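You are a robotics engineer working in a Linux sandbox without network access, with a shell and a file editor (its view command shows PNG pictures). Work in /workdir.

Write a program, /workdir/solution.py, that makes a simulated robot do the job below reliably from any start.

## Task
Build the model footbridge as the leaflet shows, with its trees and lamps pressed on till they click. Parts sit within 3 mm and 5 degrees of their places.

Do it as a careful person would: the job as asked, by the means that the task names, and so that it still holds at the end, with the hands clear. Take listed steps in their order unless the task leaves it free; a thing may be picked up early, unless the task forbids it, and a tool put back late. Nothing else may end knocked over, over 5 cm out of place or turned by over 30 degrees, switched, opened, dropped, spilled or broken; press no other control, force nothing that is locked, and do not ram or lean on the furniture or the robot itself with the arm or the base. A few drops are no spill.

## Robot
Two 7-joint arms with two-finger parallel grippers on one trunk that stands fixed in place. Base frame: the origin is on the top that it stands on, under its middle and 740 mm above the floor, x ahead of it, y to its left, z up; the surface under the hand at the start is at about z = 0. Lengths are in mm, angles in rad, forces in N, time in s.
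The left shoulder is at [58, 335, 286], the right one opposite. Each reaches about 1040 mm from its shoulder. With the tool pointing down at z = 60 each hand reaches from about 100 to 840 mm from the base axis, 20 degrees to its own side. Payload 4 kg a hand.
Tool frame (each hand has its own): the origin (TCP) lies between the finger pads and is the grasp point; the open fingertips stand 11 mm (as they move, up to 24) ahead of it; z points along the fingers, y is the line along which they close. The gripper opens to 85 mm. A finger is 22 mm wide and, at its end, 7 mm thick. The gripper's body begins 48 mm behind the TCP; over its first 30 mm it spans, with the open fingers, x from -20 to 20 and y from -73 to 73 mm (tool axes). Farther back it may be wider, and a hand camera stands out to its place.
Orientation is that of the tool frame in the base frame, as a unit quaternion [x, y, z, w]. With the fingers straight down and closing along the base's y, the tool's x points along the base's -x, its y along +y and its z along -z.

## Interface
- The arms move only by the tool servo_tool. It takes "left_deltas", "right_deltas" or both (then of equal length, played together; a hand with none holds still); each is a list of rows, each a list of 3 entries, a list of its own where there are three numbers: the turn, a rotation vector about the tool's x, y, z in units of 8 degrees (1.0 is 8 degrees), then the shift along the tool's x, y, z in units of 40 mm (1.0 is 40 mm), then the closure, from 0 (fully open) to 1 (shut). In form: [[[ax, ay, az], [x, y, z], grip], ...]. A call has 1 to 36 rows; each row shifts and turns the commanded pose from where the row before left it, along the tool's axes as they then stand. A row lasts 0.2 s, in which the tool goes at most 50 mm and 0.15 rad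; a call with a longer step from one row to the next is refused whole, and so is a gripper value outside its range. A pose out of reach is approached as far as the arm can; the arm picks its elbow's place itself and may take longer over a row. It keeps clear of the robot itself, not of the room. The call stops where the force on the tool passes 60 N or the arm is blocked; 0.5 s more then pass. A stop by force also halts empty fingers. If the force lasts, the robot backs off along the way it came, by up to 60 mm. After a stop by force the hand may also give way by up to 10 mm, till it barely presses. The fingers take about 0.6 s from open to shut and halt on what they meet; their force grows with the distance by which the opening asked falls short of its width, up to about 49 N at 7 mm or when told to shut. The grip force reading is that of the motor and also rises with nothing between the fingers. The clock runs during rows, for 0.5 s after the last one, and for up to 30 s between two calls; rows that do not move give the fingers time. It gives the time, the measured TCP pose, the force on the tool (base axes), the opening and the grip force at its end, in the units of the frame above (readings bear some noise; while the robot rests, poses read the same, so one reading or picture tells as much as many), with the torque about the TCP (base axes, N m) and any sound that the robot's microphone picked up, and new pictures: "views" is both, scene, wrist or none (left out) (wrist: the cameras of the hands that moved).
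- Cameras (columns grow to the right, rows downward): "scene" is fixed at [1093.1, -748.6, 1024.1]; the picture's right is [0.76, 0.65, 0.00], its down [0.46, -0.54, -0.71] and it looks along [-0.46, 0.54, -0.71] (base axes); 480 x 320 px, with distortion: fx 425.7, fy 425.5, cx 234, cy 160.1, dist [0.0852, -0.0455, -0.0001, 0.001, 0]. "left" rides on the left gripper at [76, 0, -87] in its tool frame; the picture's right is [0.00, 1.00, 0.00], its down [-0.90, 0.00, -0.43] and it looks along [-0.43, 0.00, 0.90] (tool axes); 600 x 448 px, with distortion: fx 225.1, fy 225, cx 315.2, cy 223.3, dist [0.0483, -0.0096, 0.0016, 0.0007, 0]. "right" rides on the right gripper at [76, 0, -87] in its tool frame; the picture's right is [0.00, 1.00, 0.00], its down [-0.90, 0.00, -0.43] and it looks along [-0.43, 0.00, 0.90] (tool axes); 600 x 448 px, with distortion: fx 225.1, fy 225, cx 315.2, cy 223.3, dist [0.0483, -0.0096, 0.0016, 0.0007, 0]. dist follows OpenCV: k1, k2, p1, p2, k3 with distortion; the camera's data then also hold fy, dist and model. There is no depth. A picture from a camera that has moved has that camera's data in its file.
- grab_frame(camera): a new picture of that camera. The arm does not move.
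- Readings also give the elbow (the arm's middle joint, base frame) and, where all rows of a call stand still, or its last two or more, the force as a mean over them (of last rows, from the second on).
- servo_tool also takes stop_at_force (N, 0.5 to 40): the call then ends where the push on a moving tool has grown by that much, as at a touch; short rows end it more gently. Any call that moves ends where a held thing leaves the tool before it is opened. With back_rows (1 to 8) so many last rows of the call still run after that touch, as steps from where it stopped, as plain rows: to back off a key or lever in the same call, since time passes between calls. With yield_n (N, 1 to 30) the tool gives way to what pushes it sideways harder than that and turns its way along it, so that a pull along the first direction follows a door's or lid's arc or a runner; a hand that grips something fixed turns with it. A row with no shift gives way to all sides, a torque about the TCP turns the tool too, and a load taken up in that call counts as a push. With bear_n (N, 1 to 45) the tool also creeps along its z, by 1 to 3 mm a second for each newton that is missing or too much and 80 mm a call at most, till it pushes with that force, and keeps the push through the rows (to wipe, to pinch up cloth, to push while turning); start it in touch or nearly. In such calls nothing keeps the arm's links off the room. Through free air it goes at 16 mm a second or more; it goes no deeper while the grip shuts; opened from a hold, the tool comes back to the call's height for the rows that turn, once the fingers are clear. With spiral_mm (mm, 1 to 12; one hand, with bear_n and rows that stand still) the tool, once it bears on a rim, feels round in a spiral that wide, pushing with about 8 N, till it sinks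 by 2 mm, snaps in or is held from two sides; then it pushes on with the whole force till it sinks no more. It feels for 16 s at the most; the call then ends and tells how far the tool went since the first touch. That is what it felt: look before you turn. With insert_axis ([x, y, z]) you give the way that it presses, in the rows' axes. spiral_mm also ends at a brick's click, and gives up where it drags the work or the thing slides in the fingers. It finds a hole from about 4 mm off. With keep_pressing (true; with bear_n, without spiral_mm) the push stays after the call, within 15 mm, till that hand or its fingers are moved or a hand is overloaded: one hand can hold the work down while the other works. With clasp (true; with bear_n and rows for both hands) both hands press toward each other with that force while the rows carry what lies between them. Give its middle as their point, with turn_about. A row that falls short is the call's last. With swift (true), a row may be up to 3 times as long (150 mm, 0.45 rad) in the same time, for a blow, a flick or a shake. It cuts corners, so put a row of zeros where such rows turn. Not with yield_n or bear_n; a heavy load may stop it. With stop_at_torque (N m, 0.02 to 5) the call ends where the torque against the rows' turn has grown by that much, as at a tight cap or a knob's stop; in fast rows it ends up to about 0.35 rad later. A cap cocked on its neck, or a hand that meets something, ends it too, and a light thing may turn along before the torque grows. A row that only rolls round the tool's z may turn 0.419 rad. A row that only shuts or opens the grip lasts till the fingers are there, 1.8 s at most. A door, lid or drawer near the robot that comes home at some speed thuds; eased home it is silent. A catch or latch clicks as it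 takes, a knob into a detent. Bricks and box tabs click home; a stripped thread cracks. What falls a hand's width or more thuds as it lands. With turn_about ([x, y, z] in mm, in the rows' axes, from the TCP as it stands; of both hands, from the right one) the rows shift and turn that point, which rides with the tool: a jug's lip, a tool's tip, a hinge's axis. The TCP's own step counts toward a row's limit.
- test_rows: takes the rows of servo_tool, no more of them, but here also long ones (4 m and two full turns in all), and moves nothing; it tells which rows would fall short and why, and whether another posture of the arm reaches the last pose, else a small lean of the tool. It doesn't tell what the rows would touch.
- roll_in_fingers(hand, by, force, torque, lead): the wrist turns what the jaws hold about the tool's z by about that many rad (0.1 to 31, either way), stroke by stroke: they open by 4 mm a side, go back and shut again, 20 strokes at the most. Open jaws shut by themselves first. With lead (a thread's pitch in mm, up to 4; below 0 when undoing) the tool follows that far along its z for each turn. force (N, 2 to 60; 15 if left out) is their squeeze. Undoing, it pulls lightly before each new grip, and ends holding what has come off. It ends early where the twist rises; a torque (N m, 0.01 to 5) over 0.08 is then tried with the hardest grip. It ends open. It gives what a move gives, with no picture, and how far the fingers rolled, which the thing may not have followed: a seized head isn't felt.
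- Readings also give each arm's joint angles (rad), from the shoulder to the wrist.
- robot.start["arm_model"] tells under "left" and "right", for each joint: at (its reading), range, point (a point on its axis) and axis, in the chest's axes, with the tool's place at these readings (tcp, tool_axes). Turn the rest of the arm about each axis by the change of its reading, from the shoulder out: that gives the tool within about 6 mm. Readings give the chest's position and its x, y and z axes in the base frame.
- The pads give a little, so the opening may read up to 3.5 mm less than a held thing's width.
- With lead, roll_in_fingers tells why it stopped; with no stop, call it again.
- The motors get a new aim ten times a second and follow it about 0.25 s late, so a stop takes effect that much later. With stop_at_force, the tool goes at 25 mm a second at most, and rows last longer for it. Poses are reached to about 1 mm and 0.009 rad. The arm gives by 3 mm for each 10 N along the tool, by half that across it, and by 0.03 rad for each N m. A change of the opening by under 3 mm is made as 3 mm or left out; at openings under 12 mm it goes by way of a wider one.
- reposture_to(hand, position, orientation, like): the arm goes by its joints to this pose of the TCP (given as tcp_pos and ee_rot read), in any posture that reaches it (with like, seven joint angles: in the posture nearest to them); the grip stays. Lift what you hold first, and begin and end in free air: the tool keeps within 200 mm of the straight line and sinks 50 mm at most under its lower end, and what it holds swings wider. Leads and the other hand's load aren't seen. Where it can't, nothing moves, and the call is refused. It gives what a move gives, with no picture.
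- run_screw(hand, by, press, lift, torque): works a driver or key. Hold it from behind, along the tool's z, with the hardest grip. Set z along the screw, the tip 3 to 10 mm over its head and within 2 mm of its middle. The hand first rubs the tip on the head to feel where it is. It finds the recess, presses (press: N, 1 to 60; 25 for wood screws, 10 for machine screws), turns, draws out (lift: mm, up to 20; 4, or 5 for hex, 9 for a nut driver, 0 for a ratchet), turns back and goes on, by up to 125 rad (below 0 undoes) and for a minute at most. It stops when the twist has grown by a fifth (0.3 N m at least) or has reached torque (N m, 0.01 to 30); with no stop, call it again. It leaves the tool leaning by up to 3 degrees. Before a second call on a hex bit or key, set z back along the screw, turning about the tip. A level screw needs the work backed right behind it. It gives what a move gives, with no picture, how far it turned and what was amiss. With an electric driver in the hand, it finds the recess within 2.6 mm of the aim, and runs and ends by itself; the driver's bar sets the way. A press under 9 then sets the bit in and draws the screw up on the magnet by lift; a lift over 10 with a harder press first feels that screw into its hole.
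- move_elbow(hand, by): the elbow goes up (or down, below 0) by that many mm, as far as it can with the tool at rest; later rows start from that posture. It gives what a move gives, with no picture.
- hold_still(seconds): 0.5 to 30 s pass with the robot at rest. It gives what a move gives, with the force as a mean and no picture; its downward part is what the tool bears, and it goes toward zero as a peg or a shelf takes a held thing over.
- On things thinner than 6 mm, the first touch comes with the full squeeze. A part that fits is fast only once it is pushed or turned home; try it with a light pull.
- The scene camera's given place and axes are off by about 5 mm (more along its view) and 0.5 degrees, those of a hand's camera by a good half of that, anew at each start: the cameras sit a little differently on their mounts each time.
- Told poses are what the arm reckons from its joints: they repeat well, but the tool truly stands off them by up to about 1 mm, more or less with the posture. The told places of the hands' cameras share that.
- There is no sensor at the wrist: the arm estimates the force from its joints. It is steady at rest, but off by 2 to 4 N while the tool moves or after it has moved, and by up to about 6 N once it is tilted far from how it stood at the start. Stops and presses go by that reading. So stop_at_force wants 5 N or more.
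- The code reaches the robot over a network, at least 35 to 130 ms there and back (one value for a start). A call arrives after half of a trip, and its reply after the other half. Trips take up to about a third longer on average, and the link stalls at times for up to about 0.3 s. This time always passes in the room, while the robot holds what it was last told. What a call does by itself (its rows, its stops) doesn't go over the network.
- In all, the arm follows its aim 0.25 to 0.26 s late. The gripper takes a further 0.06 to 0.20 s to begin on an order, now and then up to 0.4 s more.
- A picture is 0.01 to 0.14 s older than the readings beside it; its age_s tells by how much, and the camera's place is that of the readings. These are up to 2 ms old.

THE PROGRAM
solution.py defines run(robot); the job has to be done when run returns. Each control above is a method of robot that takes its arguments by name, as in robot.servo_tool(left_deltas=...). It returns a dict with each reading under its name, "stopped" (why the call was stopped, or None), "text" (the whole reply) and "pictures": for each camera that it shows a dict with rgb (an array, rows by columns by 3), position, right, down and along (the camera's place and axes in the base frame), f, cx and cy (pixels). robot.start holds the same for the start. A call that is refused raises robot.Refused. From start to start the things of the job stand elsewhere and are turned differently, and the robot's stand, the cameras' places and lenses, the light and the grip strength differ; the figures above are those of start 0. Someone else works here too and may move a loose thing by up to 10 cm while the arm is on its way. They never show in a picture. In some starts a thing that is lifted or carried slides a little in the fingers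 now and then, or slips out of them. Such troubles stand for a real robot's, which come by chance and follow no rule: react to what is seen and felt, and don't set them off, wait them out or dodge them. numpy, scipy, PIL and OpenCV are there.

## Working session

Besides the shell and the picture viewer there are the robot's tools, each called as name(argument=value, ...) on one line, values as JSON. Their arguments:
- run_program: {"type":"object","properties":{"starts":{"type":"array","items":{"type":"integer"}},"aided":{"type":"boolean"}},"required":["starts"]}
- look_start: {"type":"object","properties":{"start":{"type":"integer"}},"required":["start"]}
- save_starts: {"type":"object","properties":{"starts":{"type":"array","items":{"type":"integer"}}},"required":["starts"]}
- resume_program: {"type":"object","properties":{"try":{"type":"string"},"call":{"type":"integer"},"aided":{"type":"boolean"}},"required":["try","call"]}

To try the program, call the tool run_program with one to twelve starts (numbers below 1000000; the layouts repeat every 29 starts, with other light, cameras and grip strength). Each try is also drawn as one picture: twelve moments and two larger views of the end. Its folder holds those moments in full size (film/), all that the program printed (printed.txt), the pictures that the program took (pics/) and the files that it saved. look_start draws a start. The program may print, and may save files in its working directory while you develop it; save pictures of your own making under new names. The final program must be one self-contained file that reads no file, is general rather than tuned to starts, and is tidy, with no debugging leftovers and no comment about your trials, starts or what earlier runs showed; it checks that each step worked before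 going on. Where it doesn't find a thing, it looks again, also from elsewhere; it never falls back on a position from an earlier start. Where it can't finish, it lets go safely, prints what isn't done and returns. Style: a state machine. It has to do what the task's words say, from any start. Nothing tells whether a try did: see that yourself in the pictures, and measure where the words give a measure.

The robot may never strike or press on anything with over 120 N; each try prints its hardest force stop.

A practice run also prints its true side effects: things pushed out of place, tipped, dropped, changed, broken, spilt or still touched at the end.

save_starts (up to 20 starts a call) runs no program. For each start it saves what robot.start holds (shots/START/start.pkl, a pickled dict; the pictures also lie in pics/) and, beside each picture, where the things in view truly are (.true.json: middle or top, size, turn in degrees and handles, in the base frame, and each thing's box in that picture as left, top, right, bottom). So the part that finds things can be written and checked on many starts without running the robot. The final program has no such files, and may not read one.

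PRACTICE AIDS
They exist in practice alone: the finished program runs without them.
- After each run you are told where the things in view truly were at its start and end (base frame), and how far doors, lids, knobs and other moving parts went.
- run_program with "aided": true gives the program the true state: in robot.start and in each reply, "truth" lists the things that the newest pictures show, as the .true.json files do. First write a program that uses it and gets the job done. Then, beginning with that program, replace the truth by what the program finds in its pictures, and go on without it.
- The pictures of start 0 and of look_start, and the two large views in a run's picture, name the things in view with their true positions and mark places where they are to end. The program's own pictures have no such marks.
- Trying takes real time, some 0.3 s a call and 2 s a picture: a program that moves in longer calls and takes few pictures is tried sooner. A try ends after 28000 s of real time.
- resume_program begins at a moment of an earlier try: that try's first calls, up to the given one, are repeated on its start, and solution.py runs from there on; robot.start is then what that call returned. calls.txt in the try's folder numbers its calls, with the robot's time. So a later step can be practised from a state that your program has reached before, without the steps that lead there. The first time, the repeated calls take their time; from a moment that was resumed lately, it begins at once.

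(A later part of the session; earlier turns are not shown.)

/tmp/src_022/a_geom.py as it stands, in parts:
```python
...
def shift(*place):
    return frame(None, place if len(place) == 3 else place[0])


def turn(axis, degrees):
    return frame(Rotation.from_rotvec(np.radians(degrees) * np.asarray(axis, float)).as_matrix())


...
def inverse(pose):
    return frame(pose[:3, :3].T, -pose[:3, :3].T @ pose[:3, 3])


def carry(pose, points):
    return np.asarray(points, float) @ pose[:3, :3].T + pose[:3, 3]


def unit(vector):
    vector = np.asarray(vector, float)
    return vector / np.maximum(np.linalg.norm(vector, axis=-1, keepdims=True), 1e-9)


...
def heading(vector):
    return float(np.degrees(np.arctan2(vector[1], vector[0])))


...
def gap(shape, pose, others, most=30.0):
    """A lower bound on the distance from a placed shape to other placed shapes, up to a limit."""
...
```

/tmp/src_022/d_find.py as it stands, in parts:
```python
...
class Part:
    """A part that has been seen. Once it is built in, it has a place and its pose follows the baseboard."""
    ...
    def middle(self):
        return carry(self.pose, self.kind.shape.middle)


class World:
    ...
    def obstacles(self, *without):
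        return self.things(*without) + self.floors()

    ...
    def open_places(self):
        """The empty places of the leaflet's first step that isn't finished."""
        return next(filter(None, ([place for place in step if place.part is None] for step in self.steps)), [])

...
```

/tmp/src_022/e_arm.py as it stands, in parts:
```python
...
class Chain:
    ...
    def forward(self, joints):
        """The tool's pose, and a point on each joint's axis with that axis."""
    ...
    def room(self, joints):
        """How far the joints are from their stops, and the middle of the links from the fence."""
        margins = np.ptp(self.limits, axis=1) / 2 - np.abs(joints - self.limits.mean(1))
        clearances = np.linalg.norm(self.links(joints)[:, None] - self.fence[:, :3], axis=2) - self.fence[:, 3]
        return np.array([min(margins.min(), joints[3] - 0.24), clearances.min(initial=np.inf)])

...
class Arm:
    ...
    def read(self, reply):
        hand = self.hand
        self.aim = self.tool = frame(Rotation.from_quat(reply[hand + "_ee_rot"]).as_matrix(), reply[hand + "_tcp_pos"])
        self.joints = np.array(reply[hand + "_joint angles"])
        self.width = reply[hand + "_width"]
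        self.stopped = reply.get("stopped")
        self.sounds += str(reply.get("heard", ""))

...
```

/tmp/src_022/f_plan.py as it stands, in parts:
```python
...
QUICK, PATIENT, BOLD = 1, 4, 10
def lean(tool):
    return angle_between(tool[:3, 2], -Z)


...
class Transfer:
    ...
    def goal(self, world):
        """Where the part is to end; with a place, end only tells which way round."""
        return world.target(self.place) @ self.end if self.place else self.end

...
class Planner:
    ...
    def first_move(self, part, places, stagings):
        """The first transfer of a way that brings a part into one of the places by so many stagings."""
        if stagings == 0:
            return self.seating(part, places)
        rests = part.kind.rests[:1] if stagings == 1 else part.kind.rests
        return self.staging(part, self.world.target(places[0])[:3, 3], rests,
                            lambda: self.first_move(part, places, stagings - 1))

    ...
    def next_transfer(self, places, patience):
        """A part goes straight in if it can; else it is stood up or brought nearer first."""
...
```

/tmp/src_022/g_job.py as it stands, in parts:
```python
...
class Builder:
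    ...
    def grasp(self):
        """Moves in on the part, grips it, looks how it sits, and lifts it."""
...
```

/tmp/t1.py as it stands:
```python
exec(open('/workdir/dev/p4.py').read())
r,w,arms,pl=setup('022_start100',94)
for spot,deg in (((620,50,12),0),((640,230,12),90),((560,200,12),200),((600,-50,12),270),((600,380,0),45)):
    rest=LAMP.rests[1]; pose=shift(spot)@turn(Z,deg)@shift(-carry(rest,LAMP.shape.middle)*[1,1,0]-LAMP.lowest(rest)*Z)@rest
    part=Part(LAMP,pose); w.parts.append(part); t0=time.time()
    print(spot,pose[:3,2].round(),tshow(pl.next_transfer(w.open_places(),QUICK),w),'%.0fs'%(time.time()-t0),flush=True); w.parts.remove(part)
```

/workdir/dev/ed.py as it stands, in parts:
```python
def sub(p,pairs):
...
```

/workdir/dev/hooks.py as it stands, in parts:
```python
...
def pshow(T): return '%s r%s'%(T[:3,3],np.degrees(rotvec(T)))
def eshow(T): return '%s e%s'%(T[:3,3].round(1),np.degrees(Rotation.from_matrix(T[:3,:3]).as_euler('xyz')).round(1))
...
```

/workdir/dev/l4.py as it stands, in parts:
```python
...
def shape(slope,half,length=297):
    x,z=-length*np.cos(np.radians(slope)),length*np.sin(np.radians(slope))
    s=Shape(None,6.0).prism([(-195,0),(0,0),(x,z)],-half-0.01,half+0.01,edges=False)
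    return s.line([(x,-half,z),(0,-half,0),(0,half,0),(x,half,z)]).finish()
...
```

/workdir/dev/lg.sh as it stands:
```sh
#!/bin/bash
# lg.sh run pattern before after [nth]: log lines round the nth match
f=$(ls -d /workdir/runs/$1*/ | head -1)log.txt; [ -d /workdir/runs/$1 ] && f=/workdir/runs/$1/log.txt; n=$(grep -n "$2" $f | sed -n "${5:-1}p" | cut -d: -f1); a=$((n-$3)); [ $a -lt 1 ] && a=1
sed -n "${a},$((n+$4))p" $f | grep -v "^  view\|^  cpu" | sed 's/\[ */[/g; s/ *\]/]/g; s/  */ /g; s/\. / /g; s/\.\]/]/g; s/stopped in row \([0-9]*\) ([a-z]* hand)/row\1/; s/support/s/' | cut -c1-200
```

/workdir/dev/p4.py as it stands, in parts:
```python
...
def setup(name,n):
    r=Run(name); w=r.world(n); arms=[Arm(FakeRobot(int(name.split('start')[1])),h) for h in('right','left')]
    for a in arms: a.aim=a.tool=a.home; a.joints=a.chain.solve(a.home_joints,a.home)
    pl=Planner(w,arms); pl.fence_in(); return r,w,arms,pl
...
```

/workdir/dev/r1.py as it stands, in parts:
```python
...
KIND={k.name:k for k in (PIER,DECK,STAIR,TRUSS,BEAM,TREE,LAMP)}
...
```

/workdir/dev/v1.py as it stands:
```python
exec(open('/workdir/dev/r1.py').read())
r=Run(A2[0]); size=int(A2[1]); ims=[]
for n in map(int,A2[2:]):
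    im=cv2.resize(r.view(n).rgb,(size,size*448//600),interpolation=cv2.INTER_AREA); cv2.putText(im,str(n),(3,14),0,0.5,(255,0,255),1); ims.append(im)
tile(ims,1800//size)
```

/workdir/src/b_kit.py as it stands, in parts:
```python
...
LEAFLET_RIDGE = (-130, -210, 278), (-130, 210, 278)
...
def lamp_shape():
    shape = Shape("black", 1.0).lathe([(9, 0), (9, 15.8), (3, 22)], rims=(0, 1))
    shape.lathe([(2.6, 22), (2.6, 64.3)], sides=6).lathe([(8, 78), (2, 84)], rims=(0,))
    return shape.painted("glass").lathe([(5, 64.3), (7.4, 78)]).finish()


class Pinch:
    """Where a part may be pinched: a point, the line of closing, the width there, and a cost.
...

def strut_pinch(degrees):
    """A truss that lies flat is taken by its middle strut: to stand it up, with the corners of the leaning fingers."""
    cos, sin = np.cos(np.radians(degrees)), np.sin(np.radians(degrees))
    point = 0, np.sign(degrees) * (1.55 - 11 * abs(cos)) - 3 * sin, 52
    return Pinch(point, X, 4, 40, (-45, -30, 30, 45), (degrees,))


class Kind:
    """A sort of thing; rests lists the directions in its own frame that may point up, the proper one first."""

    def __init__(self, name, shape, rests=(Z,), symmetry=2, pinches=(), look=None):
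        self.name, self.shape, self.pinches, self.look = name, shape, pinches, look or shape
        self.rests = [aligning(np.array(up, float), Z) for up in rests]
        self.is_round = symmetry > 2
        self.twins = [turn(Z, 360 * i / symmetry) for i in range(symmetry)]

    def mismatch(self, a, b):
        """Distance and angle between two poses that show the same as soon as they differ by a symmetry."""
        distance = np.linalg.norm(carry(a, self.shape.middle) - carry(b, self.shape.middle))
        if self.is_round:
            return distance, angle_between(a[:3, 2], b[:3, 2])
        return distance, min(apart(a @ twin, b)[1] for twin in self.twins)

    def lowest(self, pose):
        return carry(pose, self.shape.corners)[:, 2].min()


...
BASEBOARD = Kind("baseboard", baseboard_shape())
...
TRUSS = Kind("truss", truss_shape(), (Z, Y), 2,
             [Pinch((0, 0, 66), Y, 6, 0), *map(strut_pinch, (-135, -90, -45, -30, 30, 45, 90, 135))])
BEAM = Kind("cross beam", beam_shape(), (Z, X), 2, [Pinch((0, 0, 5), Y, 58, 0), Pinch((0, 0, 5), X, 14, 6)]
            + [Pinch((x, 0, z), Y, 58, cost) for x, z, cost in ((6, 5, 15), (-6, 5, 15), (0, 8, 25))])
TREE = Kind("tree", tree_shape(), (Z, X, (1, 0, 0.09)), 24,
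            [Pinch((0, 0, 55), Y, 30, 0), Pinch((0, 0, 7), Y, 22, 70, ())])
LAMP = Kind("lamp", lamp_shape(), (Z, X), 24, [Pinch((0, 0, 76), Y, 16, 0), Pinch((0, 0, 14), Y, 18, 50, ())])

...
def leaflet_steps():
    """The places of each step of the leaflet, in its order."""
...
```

```bash
cd /workdir && python3 - <<'E'
exec(open('/workdir/dev/ed.py').read())
sub('src/b_kit.py',[(("def strut_pinch(degrees):","class Kind:"),'''def low_pinches(z, axis, width, thickness, cost, seating, angles):
    """Pinches that stand up a thin part that lies on its side: a corner of the leaning fingers ends just over the floor."""
    pinches = []
    for degrees in (sign * angle for angle in angles for sign in (-1, 1)):
        along = -turn(axis, degrees)[:3, 2]
        depth = thickness / 2 - 1.45 - 11 * abs(along[2]) - 3 * np.linalg.norm(along[:2])
        pinches.append(Pinch(z * Z + depth * unit(along * [1, 1, 0]), axis, width, cost, seating, (degrees,)))
    return pinches


'''),
("[Pinch((0, 0, 66), Y, 6, 0), *map(strut_pinch, (-135, -90, -45, -30, 30, 45, 90, 135))])","[Pinch((0, 0, 66), Y, 6, 0), *low_pinches(52, X, 4, 6, 40, (-45, -30, 30, 45), (30, 45, 90, 135))])"),
("LAMP = Kind(\"lamp\", lamp_shape(), (Z, X), 24, [Pinch((0, 0, 76), Y, 16, 0), Pinch((0, 0, 14), Y, 18, 50, ())])",
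 "LAMP = Kind(\"lamp\", lamp_shape(), (Z, X), 24, [Pinch((0, 0, 76), Y, 16, 0), Pinch((0, 0, 14), Y, 18, 50, ()),\n"
 "            *low_pinches(72, Y, 16, 18, 30, (), (45, 60)), *low_pinches(12.5, Y, 18, 18, 20, (), (45, 60))])")])
E
python /tmp/t1.py
cat > dev/k1.py <<'E'
# k1.py run view kinds...: can each kind be built in from each of its rests?
exec(open('/workdir/dev/p4.py').read())
r,w0,arms,pl=setup(A2[0],int(A2[1])); rng=np.random.default_rng(1)
for name in A2[2:]:
    kind=[k for n,k in KIND.items() if name in n][0]
    for i,rest in enumerate(kind.rests):
        for trial in range(3):
            w=copy.copy(w0); w.steps=leaflet_steps(); w.places=[p for s in w.steps for p in s]; w.parts=[]
            for p in itertools.takewhile(lambda p:p.kind is not kind,w.places):
                p.part=Part(p.kind,w.baseboard@p.pose); p.part.place=p; w.parts.append(p.part)
            while True:
                pose=w.board@shift(rng.uniform(-380,380),rng.uniform(-140,140),0)@turn(Z,rng.uniform(0,360))@shift(-carry(rest,kind.shape.middle)*[1,1,0]-kind.lowest(rest)*Z)@rest
                if gap(kind.shape,shift(0,0,1)@pose,w.obstacles(),5)>0.9 and gap(kind.shape,pose,[(BASEBOARD.shape,w.baseboard)],20)>15: break
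            part=Part(kind,pose); w.parts.append(part); pl.world=w; t0=time.time(); steps=[]
            where='%s %s'%(part.middle.round(),round(heading(pose[:3,0]+0.01*pose[:3,2])))
            for n in range(4):
                j=pl.next_transfer(w.open_places(),QUICK) or pl.next_transfer(w.open_places(),PATIENT)
                if not j: steps.append('NONE'); break
                steps.append('%s w%d %.0f/%.0f'%(j.arm.hand[0],j.grasp.width,lean(part.pose@inverse(j.held)),lean(j.goal(w)@inverse(j.held))))
                if j.place: break
                part.pose=j.end
            print(kind.name,'rest',i,where,' > '.join(steps),'%.0fs'%(time.time()-t0),flush=True)
E
export OMP_NUM_THREADS=1; (timeout 550 python dev/k1.py 022_start100 94 pier deck beam lamp > /tmp/o1.txt 2>&1 & timeout 550 python dev/k1.py 022_start100 94 stair truss tree > /tmp/o2.txt 2>&1; wait); cat /tmp/o1.txt /tmp/o2.txt | sed 's/\[ */[/g; s/\. */ /g; s/  */ /g'
```

```text
(620, 50, 12) [-1.  0.  0.] lamp [620.  50.  21.] right [ 580.25 -154.48   21.04] e[ 89.86 -90.     0.  ] cost 42 width 16 open 34/24 lean 0/0 tcp [18. -0. 76.] 8s
(640, 230, 12) [-0. -1.  0.] lamp [640. 230.  21.] left [ 580.14 -196.48   12.04] e[ 0.    0.   89.86] cost 129 width 18 open 36/26 lean 45/45 tcp [17. -0. 28.] 2s
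(560, 200, 12) [1. 0. 0.] lamp [560. 200.  21.] left [ 580.14 -196.48   12.04] e[ 0.    0.   89.86] cost 133 width 18 open 36/26 lean 30/60 tcp [19.  0. 23.] 3s
(600, -50, 12) [0. 1. 0.] lamp [600. -50.  21.] left [ 580.14 -196.48   12.04] e[ 0.    0.   89.86] cost 117 width 18 open 36/26 lean 45/45 tcp [17.  0. 28.] 3s
(600, 380, 0) [-1. -1.  0.] lamp [600. 380.   9.] left [ 580.14 -196.48   12.04] e[ 0.    0.   89.86] cost 136 width 18 open 36/26 lean 45/45 tcp [17. -0. 28.] 2s
pier rest 0 [581 272 36 ] -118 l w30 0/0 0s
pier rest 0 [554 181 36 ] -72 l w30 0/0 0s
pier rest 0 [630 -104 36 ] -125 r w30 0/0 0s
pier rest 1 [593 -294 27 ] -179 r w58 45/45 > r w30 0/0 0s
pier rest 1 [466 283 27 ] 105 l w58 45/45 > l w30 0/0 0s
pier rest 1 [622 -238 27 ] -101 r w58 45/45 > r w30 0/0 0s
pier rest 2 [635 -56 41 ] -46 r w30 45/45 > r w30 0/0 0s
pier rest 2 [595 2 41 ] 32 r w30 45/45 > l w30 0/0 0s
pier rest 2 [437 -336 41 ] -25 r w30 45/45 > r w30 0/0 0s
deck rest 0 [665 -241 20 ] -38 r w58 0/0 0s
deck rest 0 [452 290 20 ] 15 l w58 0/0 0s
deck rest 0 [596 311 20 ] 35 NONE 2s
deck rest 1 [604 -352 41 ] -68 NONE 0s
deck rest 1 [623 -15 41 ] 72 NONE 0s
deck rest 1 [446 277 41 ] -29 NONE 0s
deck rest 2 [662 -156 20 ] -61 NONE 3s
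deck rest 2 [458 284 20 ] 31 NONE 3s
deck rest 2 [551 216 20 ] -61 NONE 2s
cross beam rest 0 [494 256 17 ] 132 l w58 0/0 0s
cross beam rest 0 [648 -431 17 ] 77 r w58 0/0 0s
cross beam rest 0 [541 286 17 ] 31 l w58 0/0 0s
cross beam rest 1 [558 -406 19 ] 113 NONE 3s
cross beam rest 1 [598 23 19 ] 53 NONE 71s
cross beam rest 1 [487 272 19 ] 121 NONE 98s
lamp rest 0 [652 -399 54 ] 166 r w16 0/0 0s
lamp rest 0 [391 -343 54 ] 91 r w16 0/0 0s
lamp rest 0 [651 -171 54 ] -40 r w16 0/0 0s
lamp rest 1 [647 -413 21 ] -62 r w18 30/60 > l w16 0/0 2s
lamp rest 1 [588 -245 21 ] -153 r w18 45/45 > l w16 0/0 3s
lamp rest 1 [633 118 21 ] -159 l w18 45/45 > l w16 0/0 3s
stair rest 0 [581 272 38 ] -118 l w34 0/0 0s
stair rest 0 [554 181 38 ] -72 l w34 0/0 0s
stair rest 0 [630 -104 38 ] -125 r w34 0/0 0s
stair rest 1 [593 -294 29 ] -1 r w40 45/45 > r w34 0/0 5s
stair rest 1 [466 283 29 ] -76 r w30 30/60 > l w34 0/0 2s
stair rest 1 [622 -238 29 ] 78 r w40 0/0 > l w40 30/60 > r w34 0/0 8s
stair rest 2 [635 -56 29 ] -45 r w40 0/0 > l w30 30/60 > l w34 0/0 6s
stair rest 2 [595 2 29 ] 33 r w40 45/45 > r w34 0/0 2s
stair rest 2 [644 -303 29 ] 38 r w40 45/45 > r w34 0/0 4s
stair rest 3 [423 207 42 ] -100 l w34 45/45 > l w34 0/0 1s
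stair rest 3 [665 -241 42 ] -37 r w34 0/0 > l w34 45/45 > l w34 0/0 3s
stair rest 3 [550 232 42 ] -57 l w34 45/45 > l w34 0/0 1s
stair rest 4 [562 -323 19 ] 24 NONE 6s
stair rest 4 [593 -444 19 ] 61 NONE 6s
stair rest 4 [492 211 19 ] -158 NONE 5s
truss rest 0 [601 309 55 ] -178 l w6 0/0 0s
truss rest 0 [594 -393 55 ] 5 r w6 0/0 0s
truss rest 0 [632 82 55 ] -135 l w6 0/0 0s
truss rest 1 [452 290 15 ] 14 l w4 60/30 0s
truss rest 1 [446 277 15 ] -29 l w4 0/0 > l w4 60/30 1s
truss rest 1 [662 -156 15 ] 119 r w4 0/0 > r w4 60/30 2s
tree rest 0 [551 -284 57 ] -103 r w30 0/0 0s
tree rest 0 [580 224 57 ] 98 l w30 0/0 0s
tree rest 0 [651 179 57 ] 123 l w30 0/0 0s
tree rest 1 [458 284 27 ] 31 l w30 45/45 > l w30 0/0 1s
tree rest 1 [551 216 27 ] -62 l w30 30/60 > l w30 0/0 1s
tree rest 1 [494 256 27 ] -49 l w30 45/45 > l w30 0/0 1s
tree rest 2 [648 -431 27 ] 77 r w30 25/60 > r w30 0/0 2s
tree rest 2 [650 125 27 ] 150 l w30 5/0 > l w30 30/60 > l w30 0/0 5s
tree rest 2 [541 286 27 ] 31 l w30 25/60 > l w30 0/0 1s/tmp/t1.py:6: UserWarning: Gimbal lock detected. Setting third angle to zero since it is not possible to uniquely determine all angles.
  print(spot,pose[:3,2].round(),tshow(pl.next_transfer(w.open_places(),QUICK),w),'%.0fs'%(time.time()-t0),flush=True); w.parts.remove(part)
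```

```bash
cd /workdir && python3 - <<'E'
exec(open('/workdir/dev/ed.py').read())
sub('src/b_kit.py',[("            + [Pinch((x, 0, z), Y, 58, cost) for x, z, cost in ((6, 5, 15), (-6, 5, 15), (0, 8, 25))])",
"            + [Pinch((x, 0, z), Y, 58, cost, range(-45, 60, 15)) for x, z, cost in ((6, 5, 15), (-6, 5, 15), (0, 8, 25))])")])
sub('src/f_plan.py',[("rests = part.kind.rests[:1] if stagings == 1 else part.kind.rests","rests = part.kind.rests if stagings > 1 or part.kind is BEAM else part.kind.rests[:1]")])
E
export OMP_NUM_THREADS=1; timeout 500 python dev/k1.py 022_start100 94 beam beam | sed 's/\[ */[/g; s/\. */ /g; s/  */ /g' | grep "rest 1"; dev/lg.sh 022_start101 "way was blocked" 14 2; echo ...; dev/lg.sh 022_start101 "didn't stay" 28 0
```

```text
cross beam rest 1 [593 -294 19 ] -179 r w58 45/45 0s
cross beam rest 1 [466 283 19 ] 105 l w58 60/30 0s
cross beam rest 1 [622 -238 19 ] -101 r w58 60/30 0s
cross beam rest 1 [615 150 19 ] -160 l w58 45/45 1s
cross beam rest 1 [644 -303 19 ] -142 r w58 45/45 0s
cross beam rest 1 [423 207 19 ] 80 l w58 60/30 0s
 settle: change 0.7 0.1 s 0.69 646
 settle: change 2.5 0.1 s 0.69 646
 settle: change 1.6 0.1 s 0.69 646
GRASP
 t284.9 l tcp[661.3 160.7 104.6] w52.5 g0 F[-1 1 -0] 
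 t288.0 l tcp[660.8 160.2 53.5] w52.5 g0 F[-0 -1 3] 
 t289.0 l tcp[661.7 160.8 53.8] w37.1 g0 F[1 1 0] 
 t290.4 l tcp[661.7 160.8 53.9] w33.9 g38 F[1 0 1] 
 hold: from planned [0.38 0.25 0.24] r[-0.08 0.33 -0.23] s 0.57
 t292.1 l tcp[661 160.1 75.2] w33.9 g38 F[-2 -2 2] 
CARRY
 t299.6 l tcp[451.7 -13.4 99.3] w33.9 g38 F[-1 12 18] 
 NO DRIVE left [449.3 -19.6 91.6] e[-179.9 0.3 89.2] [0.99 0.74 0.46 1.53 -0.37 0.96 -1.98] {}
 SETBACK the way was blocked
SET_ASIDE
CARRY
...
CARRY
 t302.4 l tcp[451.4 77.2 81.3] w33.9 g39 F[-5 1 29] 
ALIGN
 slide: best 0.27 held 0.07 [2.24 -0.11 -0.18] r[-0.13 -24.51 0.31] SLID
 SETBACK the stair slid in the fingers
CARRY
 t306.1 l tcp[451.3 82.4 70.5] w33.9 g39 F[-3 -2 17] 
ALIGN
 slide: best 0.31 held 0.12 [4.55 -0.02 -8.09] r[-0.09 -10.39 -0.03] SLID
 SETBACK the stair slid in the fingers
CARRY
 t309.3 l tcp[452.8 85.7 62.9] w33.9 g39 F[-3 3 7] 
ALIGN
 slide: best 0.30 held 0.22 [3.02 -0.05 -5.29] r[0.06 -3.82 -0] 
 t311.6 l tcp[452.6 83.1 60.1] w33.9 g38 F[-2 -1 12] off [-1.23 -0.2 16.14] 0.34 
SEAT
 t313.8 l tcp[452.6 78.9 52.4] w33.9 g39 F[-2 0 4] off [-5.63 -0.26 8.35] 0.41 row8: touch 
RELEASE
 t315.1 l tcp[452.5 78.9 52.6] w42.2 g0 F[-2 0 4] 
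 t317.1 l tcp[452.1 50.2 94.9] w42.2 g0 F[0 2 2] 
 t318.6 l tcp[452.1 50.3 94.8] w60.5 g0 F[0 2 2] 
CHECK
 refit stair [261.6 -2.1 -15.9] e[0 0 180] s 0.28
 FORGET stair [453 99 38]
 SETBACK the stair didn't stay
```

```bash
cd /workdir && dev/lg.sh 022_start101 "way was blocked" 24 0 | head -10; n=$(grep -n "way was blocked" runs/022_start101/log.txt | cut -d: -f1); sed -n "$((n-25)),$((n+45))p" runs/022_start101/log.txt | grep view | tr '\n' ' '
```

```text
 baseboard [448.2 -162.2 27.9] e[-0 -0 89.4] s 0.77 942
 refit stair [-157.1 -0 0.5] e[-0.1 -0.3 -0.2] s 0.73
CHOOSE
 plan stair [654 149 38] left place 3 cost 30 width 34 open 52/42 lean 0/0 cam -127/89 tcp in part [14 0 41.38]
APPROACH
 t276.4 r tcp[404.7 -514.9 329.9] w85.1 g0 F[0 -0 -1] 
 t278.1 r tcp[405.1 -515.8 330.2] w85.1 g0 F[0 -0 -1] 
 t283.4 l tcp[661.8 159.6 104.6] w60.5 g0 F[-1 2 1] 
 settle: change 0.7 0.1 s 0.69 646
 settle: change 2.5 0.1 s 0.69 646
  view 38 right   view 39 left   view 40 left   view 41 left   view 42 left   view 43 left   view 44 left   view 45 left   view 46 left   view 47 left   view 48 left 
```

```bash
cd /workdir && python dev/v1.py 022_start101 400 40 41 43 44
```

```text
(no output)
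```

View /workdir/pics/a.png

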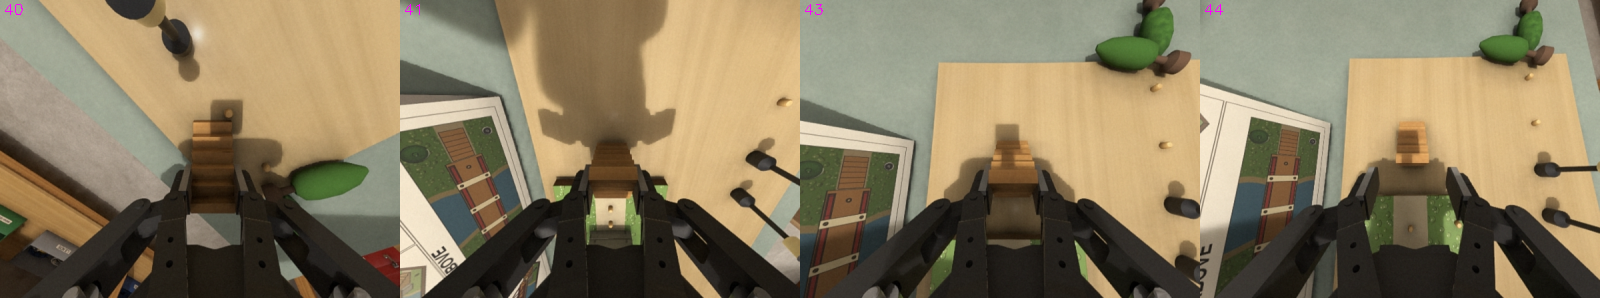

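```bash
cd /workdir && cat > /tmp/t1.py <<'E'
exec(open('/workdir/dev/p4.py').read())
r,w,arms,pl=setup('022_start101',41); arm=arms[1]
print(eshow(w.leaflet),carry(w.leaflet,LEAFLET_RIDGE))
for n in (40,41,42,43,44):
    tool,j,width=r.snaps[n]['world']['arms']['left']; t,pts,ax=arm.chain.forward(j)
    print(n,eshow(tool),j,arm.chain.room(j),pts[3].round(),pts[5].round(),pshow(r.snaps[n]['world']['job']['held']))
j=np.array([0.99,0.74,0.46,1.53,-0.37,0.96,-1.98]); t,pts,ax=arm.chain.forward(j); print(eshow(t),arm.chain.room(j),pts.round(),arm.chain.limits)
E
python /tmp/t1.py; ls runs/022_start101/film; grep -n "299.6\|302.4\|292.1" runs/022_start101/calls.txt
```

```text
[327.91 -71.62   0.08] e[ 0.02 -0.   -1.07] [[ 193.98 -279.24  278.01]
 [ 201.85  140.69  278.15]]
40 [661.7 160.8  53.9] e[-179.9    -0.05 -127.18] [ 0.11  1.02 -0.38  1.09  0.36  1.09  1.74] [  0.85 200.46] [417. 297. 506.] [662. 162. 363.] [14.    0.   41.38] r[  0. 180.   0.]
41 [451.4  77.2  81.3] e[179.75   0.73  89.19] [ 0.86  0.67  0.45  1.77 -0.41  0.78 -1.76] [  0.76 190.3 ] [236. 134. 614.] [450.  81. 390.] [14.61  0.25 41.54] r[  -0.36 -179.67    0.13]
42 [451.3  82.4  70.5] e[-179.82  -24.75   89.55] [ 1.11  0.91  0.62  1.5  -0.15  1.11 -2.11] [  0.93 152.23] [213.  33. 542.] [451. -47. 352.] [-1.63  0.3  43.66] r[ -0.04 155.73  -0.22]
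43 [452.8  85.7  62.9] e[-179.82  -34.56   89.44] [ 1.16  1.03  0.65  1.38 -0.09  1.25 -2.18] [  0.79 132.71] [212.   1. 500.] [452. -90. 318.] [-5.13  0.5  34.55] r[  0.07 145.33  -0.37]
44 [452.1  50.3  94.8] e[-179.68  -35.15   88.71] [ 1.18  1.02  0.66  1.24 -0.08  1.4  -2.2 ] [  0.64 134.53] [205.  -1. 501.] [ 450. -127.  349.] [-6.18  0.29 34.58] r[  0.26 144.86  -0.14]
[453.85 -14.1  102.94] e[179.92  -0.18  89.4 ] [  1.   178.81] [[ 60. 330. 158.]
 [ 64. 333. 286.]
 [148. 218. 441.]
 [222.  94. 595.]
 [374.  20. 473.]
 [454. -15. 412.]
 [454. -15. 245.]] [[-3.05  3.05]
 [-2.2   2.2 ]
 [-3.05  3.05]
 [ 0.03  2.53]
 [-3.05  3.05]
 [-2.04  2.04]
 [-3.05  3.05]]
00_0s.png
01_20s.png
02_67s.png
03_121s.png
04_155s.png
05_195s.png
06_276s.png
07_346s.png
08_430s.png
09_532s.png
10_743s.png
11_848s.png
160:160 292.1 s servo_tool
162:162 299.6 s servo_tool
164:164 302.4 s servo_tool
165:165 302.4 s grab_frame
```

```bash
cd /workdir && n=$(grep -n "passed\|60 N\|limit" runs/022_start106/log.txt | head -1 | cut -d: -f1); echo $n; grep -n "row[ 0-9(]*.*force" runs/022_start106/log.txt | cut -c1-250; grep -h "SLID" runs/022_start*/log.txt runs/01[6-9]*/log.txt | sed 's/\[ */[/g; s/  */ /g' | awk '{print $3,$5,$6,$7,$8,$9,$10,$11}' | tr '\n' ';' | cut -c1-3000
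```

```text
729
729:  t809.6 r tcp[ 489.6 -149.6   67.2] w20.3 g44 F[-1.  1.  3.] off [ 3.46 -5.74 22.35] 2.31 stopped in row 3 (right hand): the force on the tool passed its limit at 64 N (the readings are from after the stop) 
0.27 0.07 [2.24 -0.11 -0.18] r[-0.13 -24.51 0.31];0.31 0.12 [4.55 -0.02 -8.09] r[-0.09 -10.39 -0.03];0.64 0.44 [-0.04 -0.09 2.42] r[0.06 0.12 0.11];0.88 0.66 [-0.23 -0.06 -0.06] r[0.11 0.95 -0.03];0.77 0.22 [0.22 0.01 1.99] r[0.02 -0.54 0.03];0.84 0.37 [-0.17 -0.16 2.38] r[-0.5 -0.12 0.;0.85 0.27 [-0.16 -0.07 3.08] r[-0.12 0.06 0.;0.81 0.22 [0.09 0.02 2.74] r[0.06 0.01 0.14];0.56 0.18 [0.36 -0.05 5.03] r[-0.04 -0.08 -0.18];0.76 0.40 [0.82 -0.08 0.72] r[-0.03 -2.11 -0.12];0.86 0.22 [3.35 -0. -0.74] r[0. 0.76 0.91];0.87 0.19 [3.53 -0.09 0.04] r[0.01 0.21 0.08];0.63 0.27 [0.71 0. 2.51] r[-0.05 -2.54 -0.2;0.82 0.47 [0.06 -0.06 -1.54] r[0. -0.11 -0.06];0.65 0.19 [-0.1 -0.01 5.36] r[0.11 -0.26 -0.21];0.74 0.21 [-0.67 0.05 13.81] r[-0.09 -0.1 0.02];0.84 0.38 [-1.23 0.03 0.87] r[-0.04 5.07 -0.;0.84 0.15 [1.4 -0.11 2.19] r[-0.16 0.76 0.17];0.69 0.23 [0.17 -0.05 2.4 ] r[0.09 0.66;0.47 0.20 [-0.71 -0.22 -2.48] r[-0.18 5.86 0.04];0.62 0.20 [0.11 0.02 -21.18] r[-0.09 -8.31 -0.09];0.64 0.04 [5.12 0.07 12.71] r[-0.02 2.48 -0.08];0.64 0.29 [0.74 0.07 -0.08] r[0.11 -1.97 -0.74];0.48 0.28 [2.49 0.12 3.29] r[0.12 -0.8 -0.22];0.72 0.24 [-0.16 0.09 6.45] r[0.17 -0.06 -0.08];0.81 0.14 [0.62 -0.02 1.31] r[0.1 -0.95 0.09];0.80 0.14 [-0.95 0.14 -1.55] r[1.29 -0.45 0.01];0.88 0.27 [-0.53 0.01 -1.97] r[0.23 0.03 -0.;0.85 0.44 [-0.14 0.03 -2. ] r[-0.04 0.03;0.85 0.35 [-0.33 0.03 -2.51] r[-0.18 0.08 -0.;0.86 0.23 [0.76 0.37 -2.25] r[1.98 -0.05 0.;0.84 0.42 [-0.07 -0.03 -1.97] r[0.16 -0. -0.;0.83 0.19 [-0.27 -0.23 -2.59] r[-1.78 -0.4 -0.01];0.85 0.22 [0.54 -0.16 -2.39] r[-1.47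 0.15 0.;0.87 0.14 [4.62 -0.01 3.58] r[0.01 0.03 -0.09];0.72 0.15 [1.31 0.06 14.3 ] r[0.08 -1.16;0.58 0.23 [2.27 0.01 1.75] r[-0.07 -7.69 0.13];0.67 0.43 [-6.67 0.09 8.8 ] r[-0.12 17.48;0.91 0.29 [-3.32 0.04 5.02] r[-0.1 1.25 -0.09];0.70 0.21 [-0.61 -0.12 17.59] r[-0.48 0.34 0.35];0.80 0.23 [-0.14 -0.08 3.85] r[0.22 -0.42 -0.03];0.57 0.33 [1.42 0.09 1.5 ] r[0.21 -3.23;0.75 0.06 [-0.63 0.02 2.22] r[-0. 2.4 0.;0.89 0.35 [-0.24 -0.03 2.22] r[0. 1.24 -0.1;
```

```bash
cd /workdir && ls && wc -l src/*.py && cat dev/build.sh && cat dev/hooks.py
```

```text
dev
pics
runs
shots
solution.py
src
start0
summ.py
summ2.py
   286 src/a_geom.py
   247 src/b_kit.py
   341 src/c_view.py
   442 src/d_find.py
   192 src/e_arm.py
   365 src/f_plan.py
   445 src/g_job.py
  2318 total
#!/bin/bash
# build.sh [extra dev files]: concatenates the sources into solution.py
cd /workdir; if [ $# = 0 ]; then cat src/*.py | grep -v '#DEV' > solution.py; else cat src/*.py "$@" > solution.py; fi
python3 -c "import ast;ast.parse(open('/workdir/solution.py').read())" && wc -l solution.py


# ---- development hooks
import pickle, time, traceback
import warnings; warnings.filterwarnings('ignore',message='Gimbal')
np.set_printoptions(precision=2, suppress=True, linewidth=200)
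LOG=open('log.txt','w'); SNAPS=[]; B=[None]; CUR=['']; CALLS=[0]
def log(*a): print(*a,file=LOG,flush=True)
def pshow(T): return '%s r%s'%(T[:3,3],np.degrees(rotvec(T)))
def eshow(T): return '%s e%s'%(T[:3,3].round(1),np.degrees(Rotation.from_matrix(T[:3,:3]).as_euler('xyz')).round(1))
def wsnap():
    b=B[0]; w=b.world; j=b.transfer
    return dict(baseboard=w.baseboard,board=w.board,leaflet=w.leaflet,extent=w.extent,
        parts=[(p.kind.name,p.pose,w.places.index(p.place) if p.place else None) for p in w.parts],
        job=j and dict(kind=j.part.kind.name,index=w.parts.index(j.part) if j.part in w.parts else None,held=j.held,planned=j.grasp.held,width=j.grasp.width,place=w.places.index(j.place) if j.place else None,end=j.end,hand=j.arm.hand),
        mounts={a.hand:(a.mount.error,a.mount.board_hue) for a in b.arms},arms={a.hand:(a.tool,a.joints,a.width) for a in b.arms})
def wrap(owner,name,after):
    old=owner[name] if isinstance(owner,dict) else getattr(owner,name)
    def new(*a,**k):
        r=old(*a,**k); after(r,*a,**k); return r
    if isinstance(owner,dict): owner[name]=new
    else: setattr(owner,name,new)
def on_view(v,arm,picture=None):
    n=len(SNAPS); cv2.imwrite('v%03d.png'%n,np.ascontiguousarray(v.rgb[:,:,::-1]))
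    pic=dict(right=v.told[:3,0],down=v.told[:3,1],along=v.told[:3,2],position=v.told[:3,3],f=v.focal[0],fy=v.focal[1],cx=v.centre[0],cy=v.centre[1],dist=v.dist)
    SNAPS.append(dict(pic=pic,hand=arm.hand,tool=arm.tool,width=arm.width,state=CUR[0],world=wsnap())); v.number=n
    log('  view',n,arm.hand)
wrap(Arm,'view',on_view)
def on_read(r,arm,reply):
    if B[0] is None: return
    CALLS[0]+=1; j=B[0].transfer; extra=''
    if j and CUR[0] in('align','seat','press') and j.arm is arm:
        try:
            g=j.goal(B[0].world); p=arm.tool@j.held; extra=' off %s %.2f'%(B[0].world.baseboard[:3,:3].T@(p-g)[:3,3],apart(p,g)[1])
        except Exception: pass
    odd={k:v for k,v in reply.items() if not k.startswith(('left','right','chest','stopped in','stops so')) and k not in('t','text','stopped','pictures','arm_model')}
    log('  t%.1f %s tcp%s w%.1f g%.0f F%s%s %s %s'%(reply['t'],arm.hand[0],arm.tool[:3,3].round(1),arm.width,reply[arm.hand+'_gripper_force'],np.round(reply[arm.hand+'_ft_force'],0),extra,(reply.get('stopped') or '').replace('the force on the tool changed by as much as was asked','touch')[:200].split('; the commanded')[0],odd or ''))
    known=('t:','left_','right_','chest')
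    rest=[l for l in reply.get('text','').split('\n') if l.strip() and not l.startswith(known) and 'joints allow' not in l and not l.startswith(('stopped in','heard','stops so','the '))]
    if rest: log('     text:',' | '.join(rest)[:400])
wrap(Arm,'read',on_read)
wrap(Marks,'follow',lambda r,m,view,held,*a,**k: log('  slide: best %.2f held %.2f'%m.debug[:2],pshow(m.debug[2]@inverse(held)),'SLID'*int(r[1])))
wrap(globals(),'hold_support',lambda r,view,shape,held,*a: log('  hold: from planned',pshow(held@inverse(B[0].transfer.grasp.held)),'support %.2f'%r))
wrap(globals(),'settle',lambda r,kind,views,pose,levels,screens,*a,**k: CUR[0]=='approach' and log('  settle: change %.1f %.1f'%kind.mismatch(r,pose),'support %.2f %d'%edge_support(views,kind.shape,r,screens)))
wrap(World,'fit_baseboard',lambda r,w,views,*a: log('  baseboard',r is not None and eshow(r),'support %.2f %d'%edge_support(views,BASEBOARD.shape,w.baseboard if r is None else r,w.screens())))
wrap(World,'refit',lambda r,w,part,*a,**k: log('  refit',part.kind.name,eshow(inverse(w.baseboard)@part.pose),'support',r and round(r,2)))
wrap(World,'forget',lambda r,w,part: log('  FORGET',part.kind.name,part.middle.round()))
wrap(World,'calibrate',lambda r,w,views: log('  calibrate',r,len(views),pshow(views[0].mount.error),eshow(w.baseboard)))
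wrap(World,'find_missing',lambda r,w,views,*a,**k: log('\n'.join('  part %s %s %s %s'%(p.kind.name,p.middle.round(1),eshow(p.pose).split(' e')[1],'%.2f c%.2f'%(p.seen.support,p.seen.colour) if hasattr(p,'seen') else '') for p in w.parts if not p.place)))
def on_plan(j,pl,places,patience):
    if j:
        tool=j.part.pose@inverse(j.held); end=j.goal(pl.world)@inverse(j.held)
        log('  plan'+'!'*(patience>1)+'BOLD'*(patience>4),j.part.kind.name,j.part.middle.round(),j.arm.hand,'place',pl.world.places.index(j.place) if j.place else eshow(j.end),'cost %.0f width %d open %.0f/%.0f lean %.0f/%.0f cam %.0f/%.0f'%(j.cost,j.grasp.width,j.opening,j.release,lean(tool),lean(end),attitude(tool)[1],attitude(end)[1]),'tcp in part',inverse(j.held)[:3,3])
wrap(Planner,'next_transfer',on_plan)
wrap(Planner,'making_way',lambda j,pl,part: on_plan(j,pl,None,2))
wrap(Planner,'dragging',lambda r,pl,part: log('  DRAG',r and (r[0].hand,eshow(r[1]),r[2])))
wrap(World,'way_onto_board',lambda r,w: log('  way onto board',r))
wrap(Builder,'drive',lambda r,b,arm,end,*a,**k: r or log('  NO DRIVE',arm.hand,eshow(end),arm.joints,k))
def can_run(self,path):
    poses = path[::-(len(path) // 36 + 1)][::-1]
    try: reply = self.robot.test_rows(**{self.hand + "_deltas": rows([self.aim, *poses], self.opening)})
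    except self.robot.Refused as e: log('  CANT refused',str(e)[:200]); return False
    if "fall short" in reply["text"]: log('  CANT',reply["text"][:300].replace('\n',' '))
    return "fall short" not in reply["text"]
Arm.can_run=can_run
def staged(name):
    old=getattr(Builder,name)
    def new(self):
        CUR[0]=name; t=time.process_time(); log(name.upper()); r=old(self)
        if time.process_time()-t>3: log('  cpu %.0f s'%(time.process_time()-t))
        return r
    setattr(Builder,name,new)
for s_ in State:
    if s_ is not State.DONE: staged(s_.name.lower())
exec(EXTRA) if 'EXTRA' in globals() else None
wrap(Builder,'setback',lambda r,b,reason,*a,**k: log('  SETBACK',reason))
def run(robot):
    b=Builder(robot); B[0]=b
    try: b.run()
    except Exception: traceback.print_exc(file=LOG); print(traceback.format_exc()[-900:])
    finally:
        pickle.dump(dict(snaps=SNAPS,end=wsnap(),start={k:v for k,v in robot.start.items() if k!='pictures'}),open('snaps.pkl','wb')); LOG.flush()
        print('views',len(SNAPS),'calls',CALLS[0],'cpu %.0f'%time.process_time())
```

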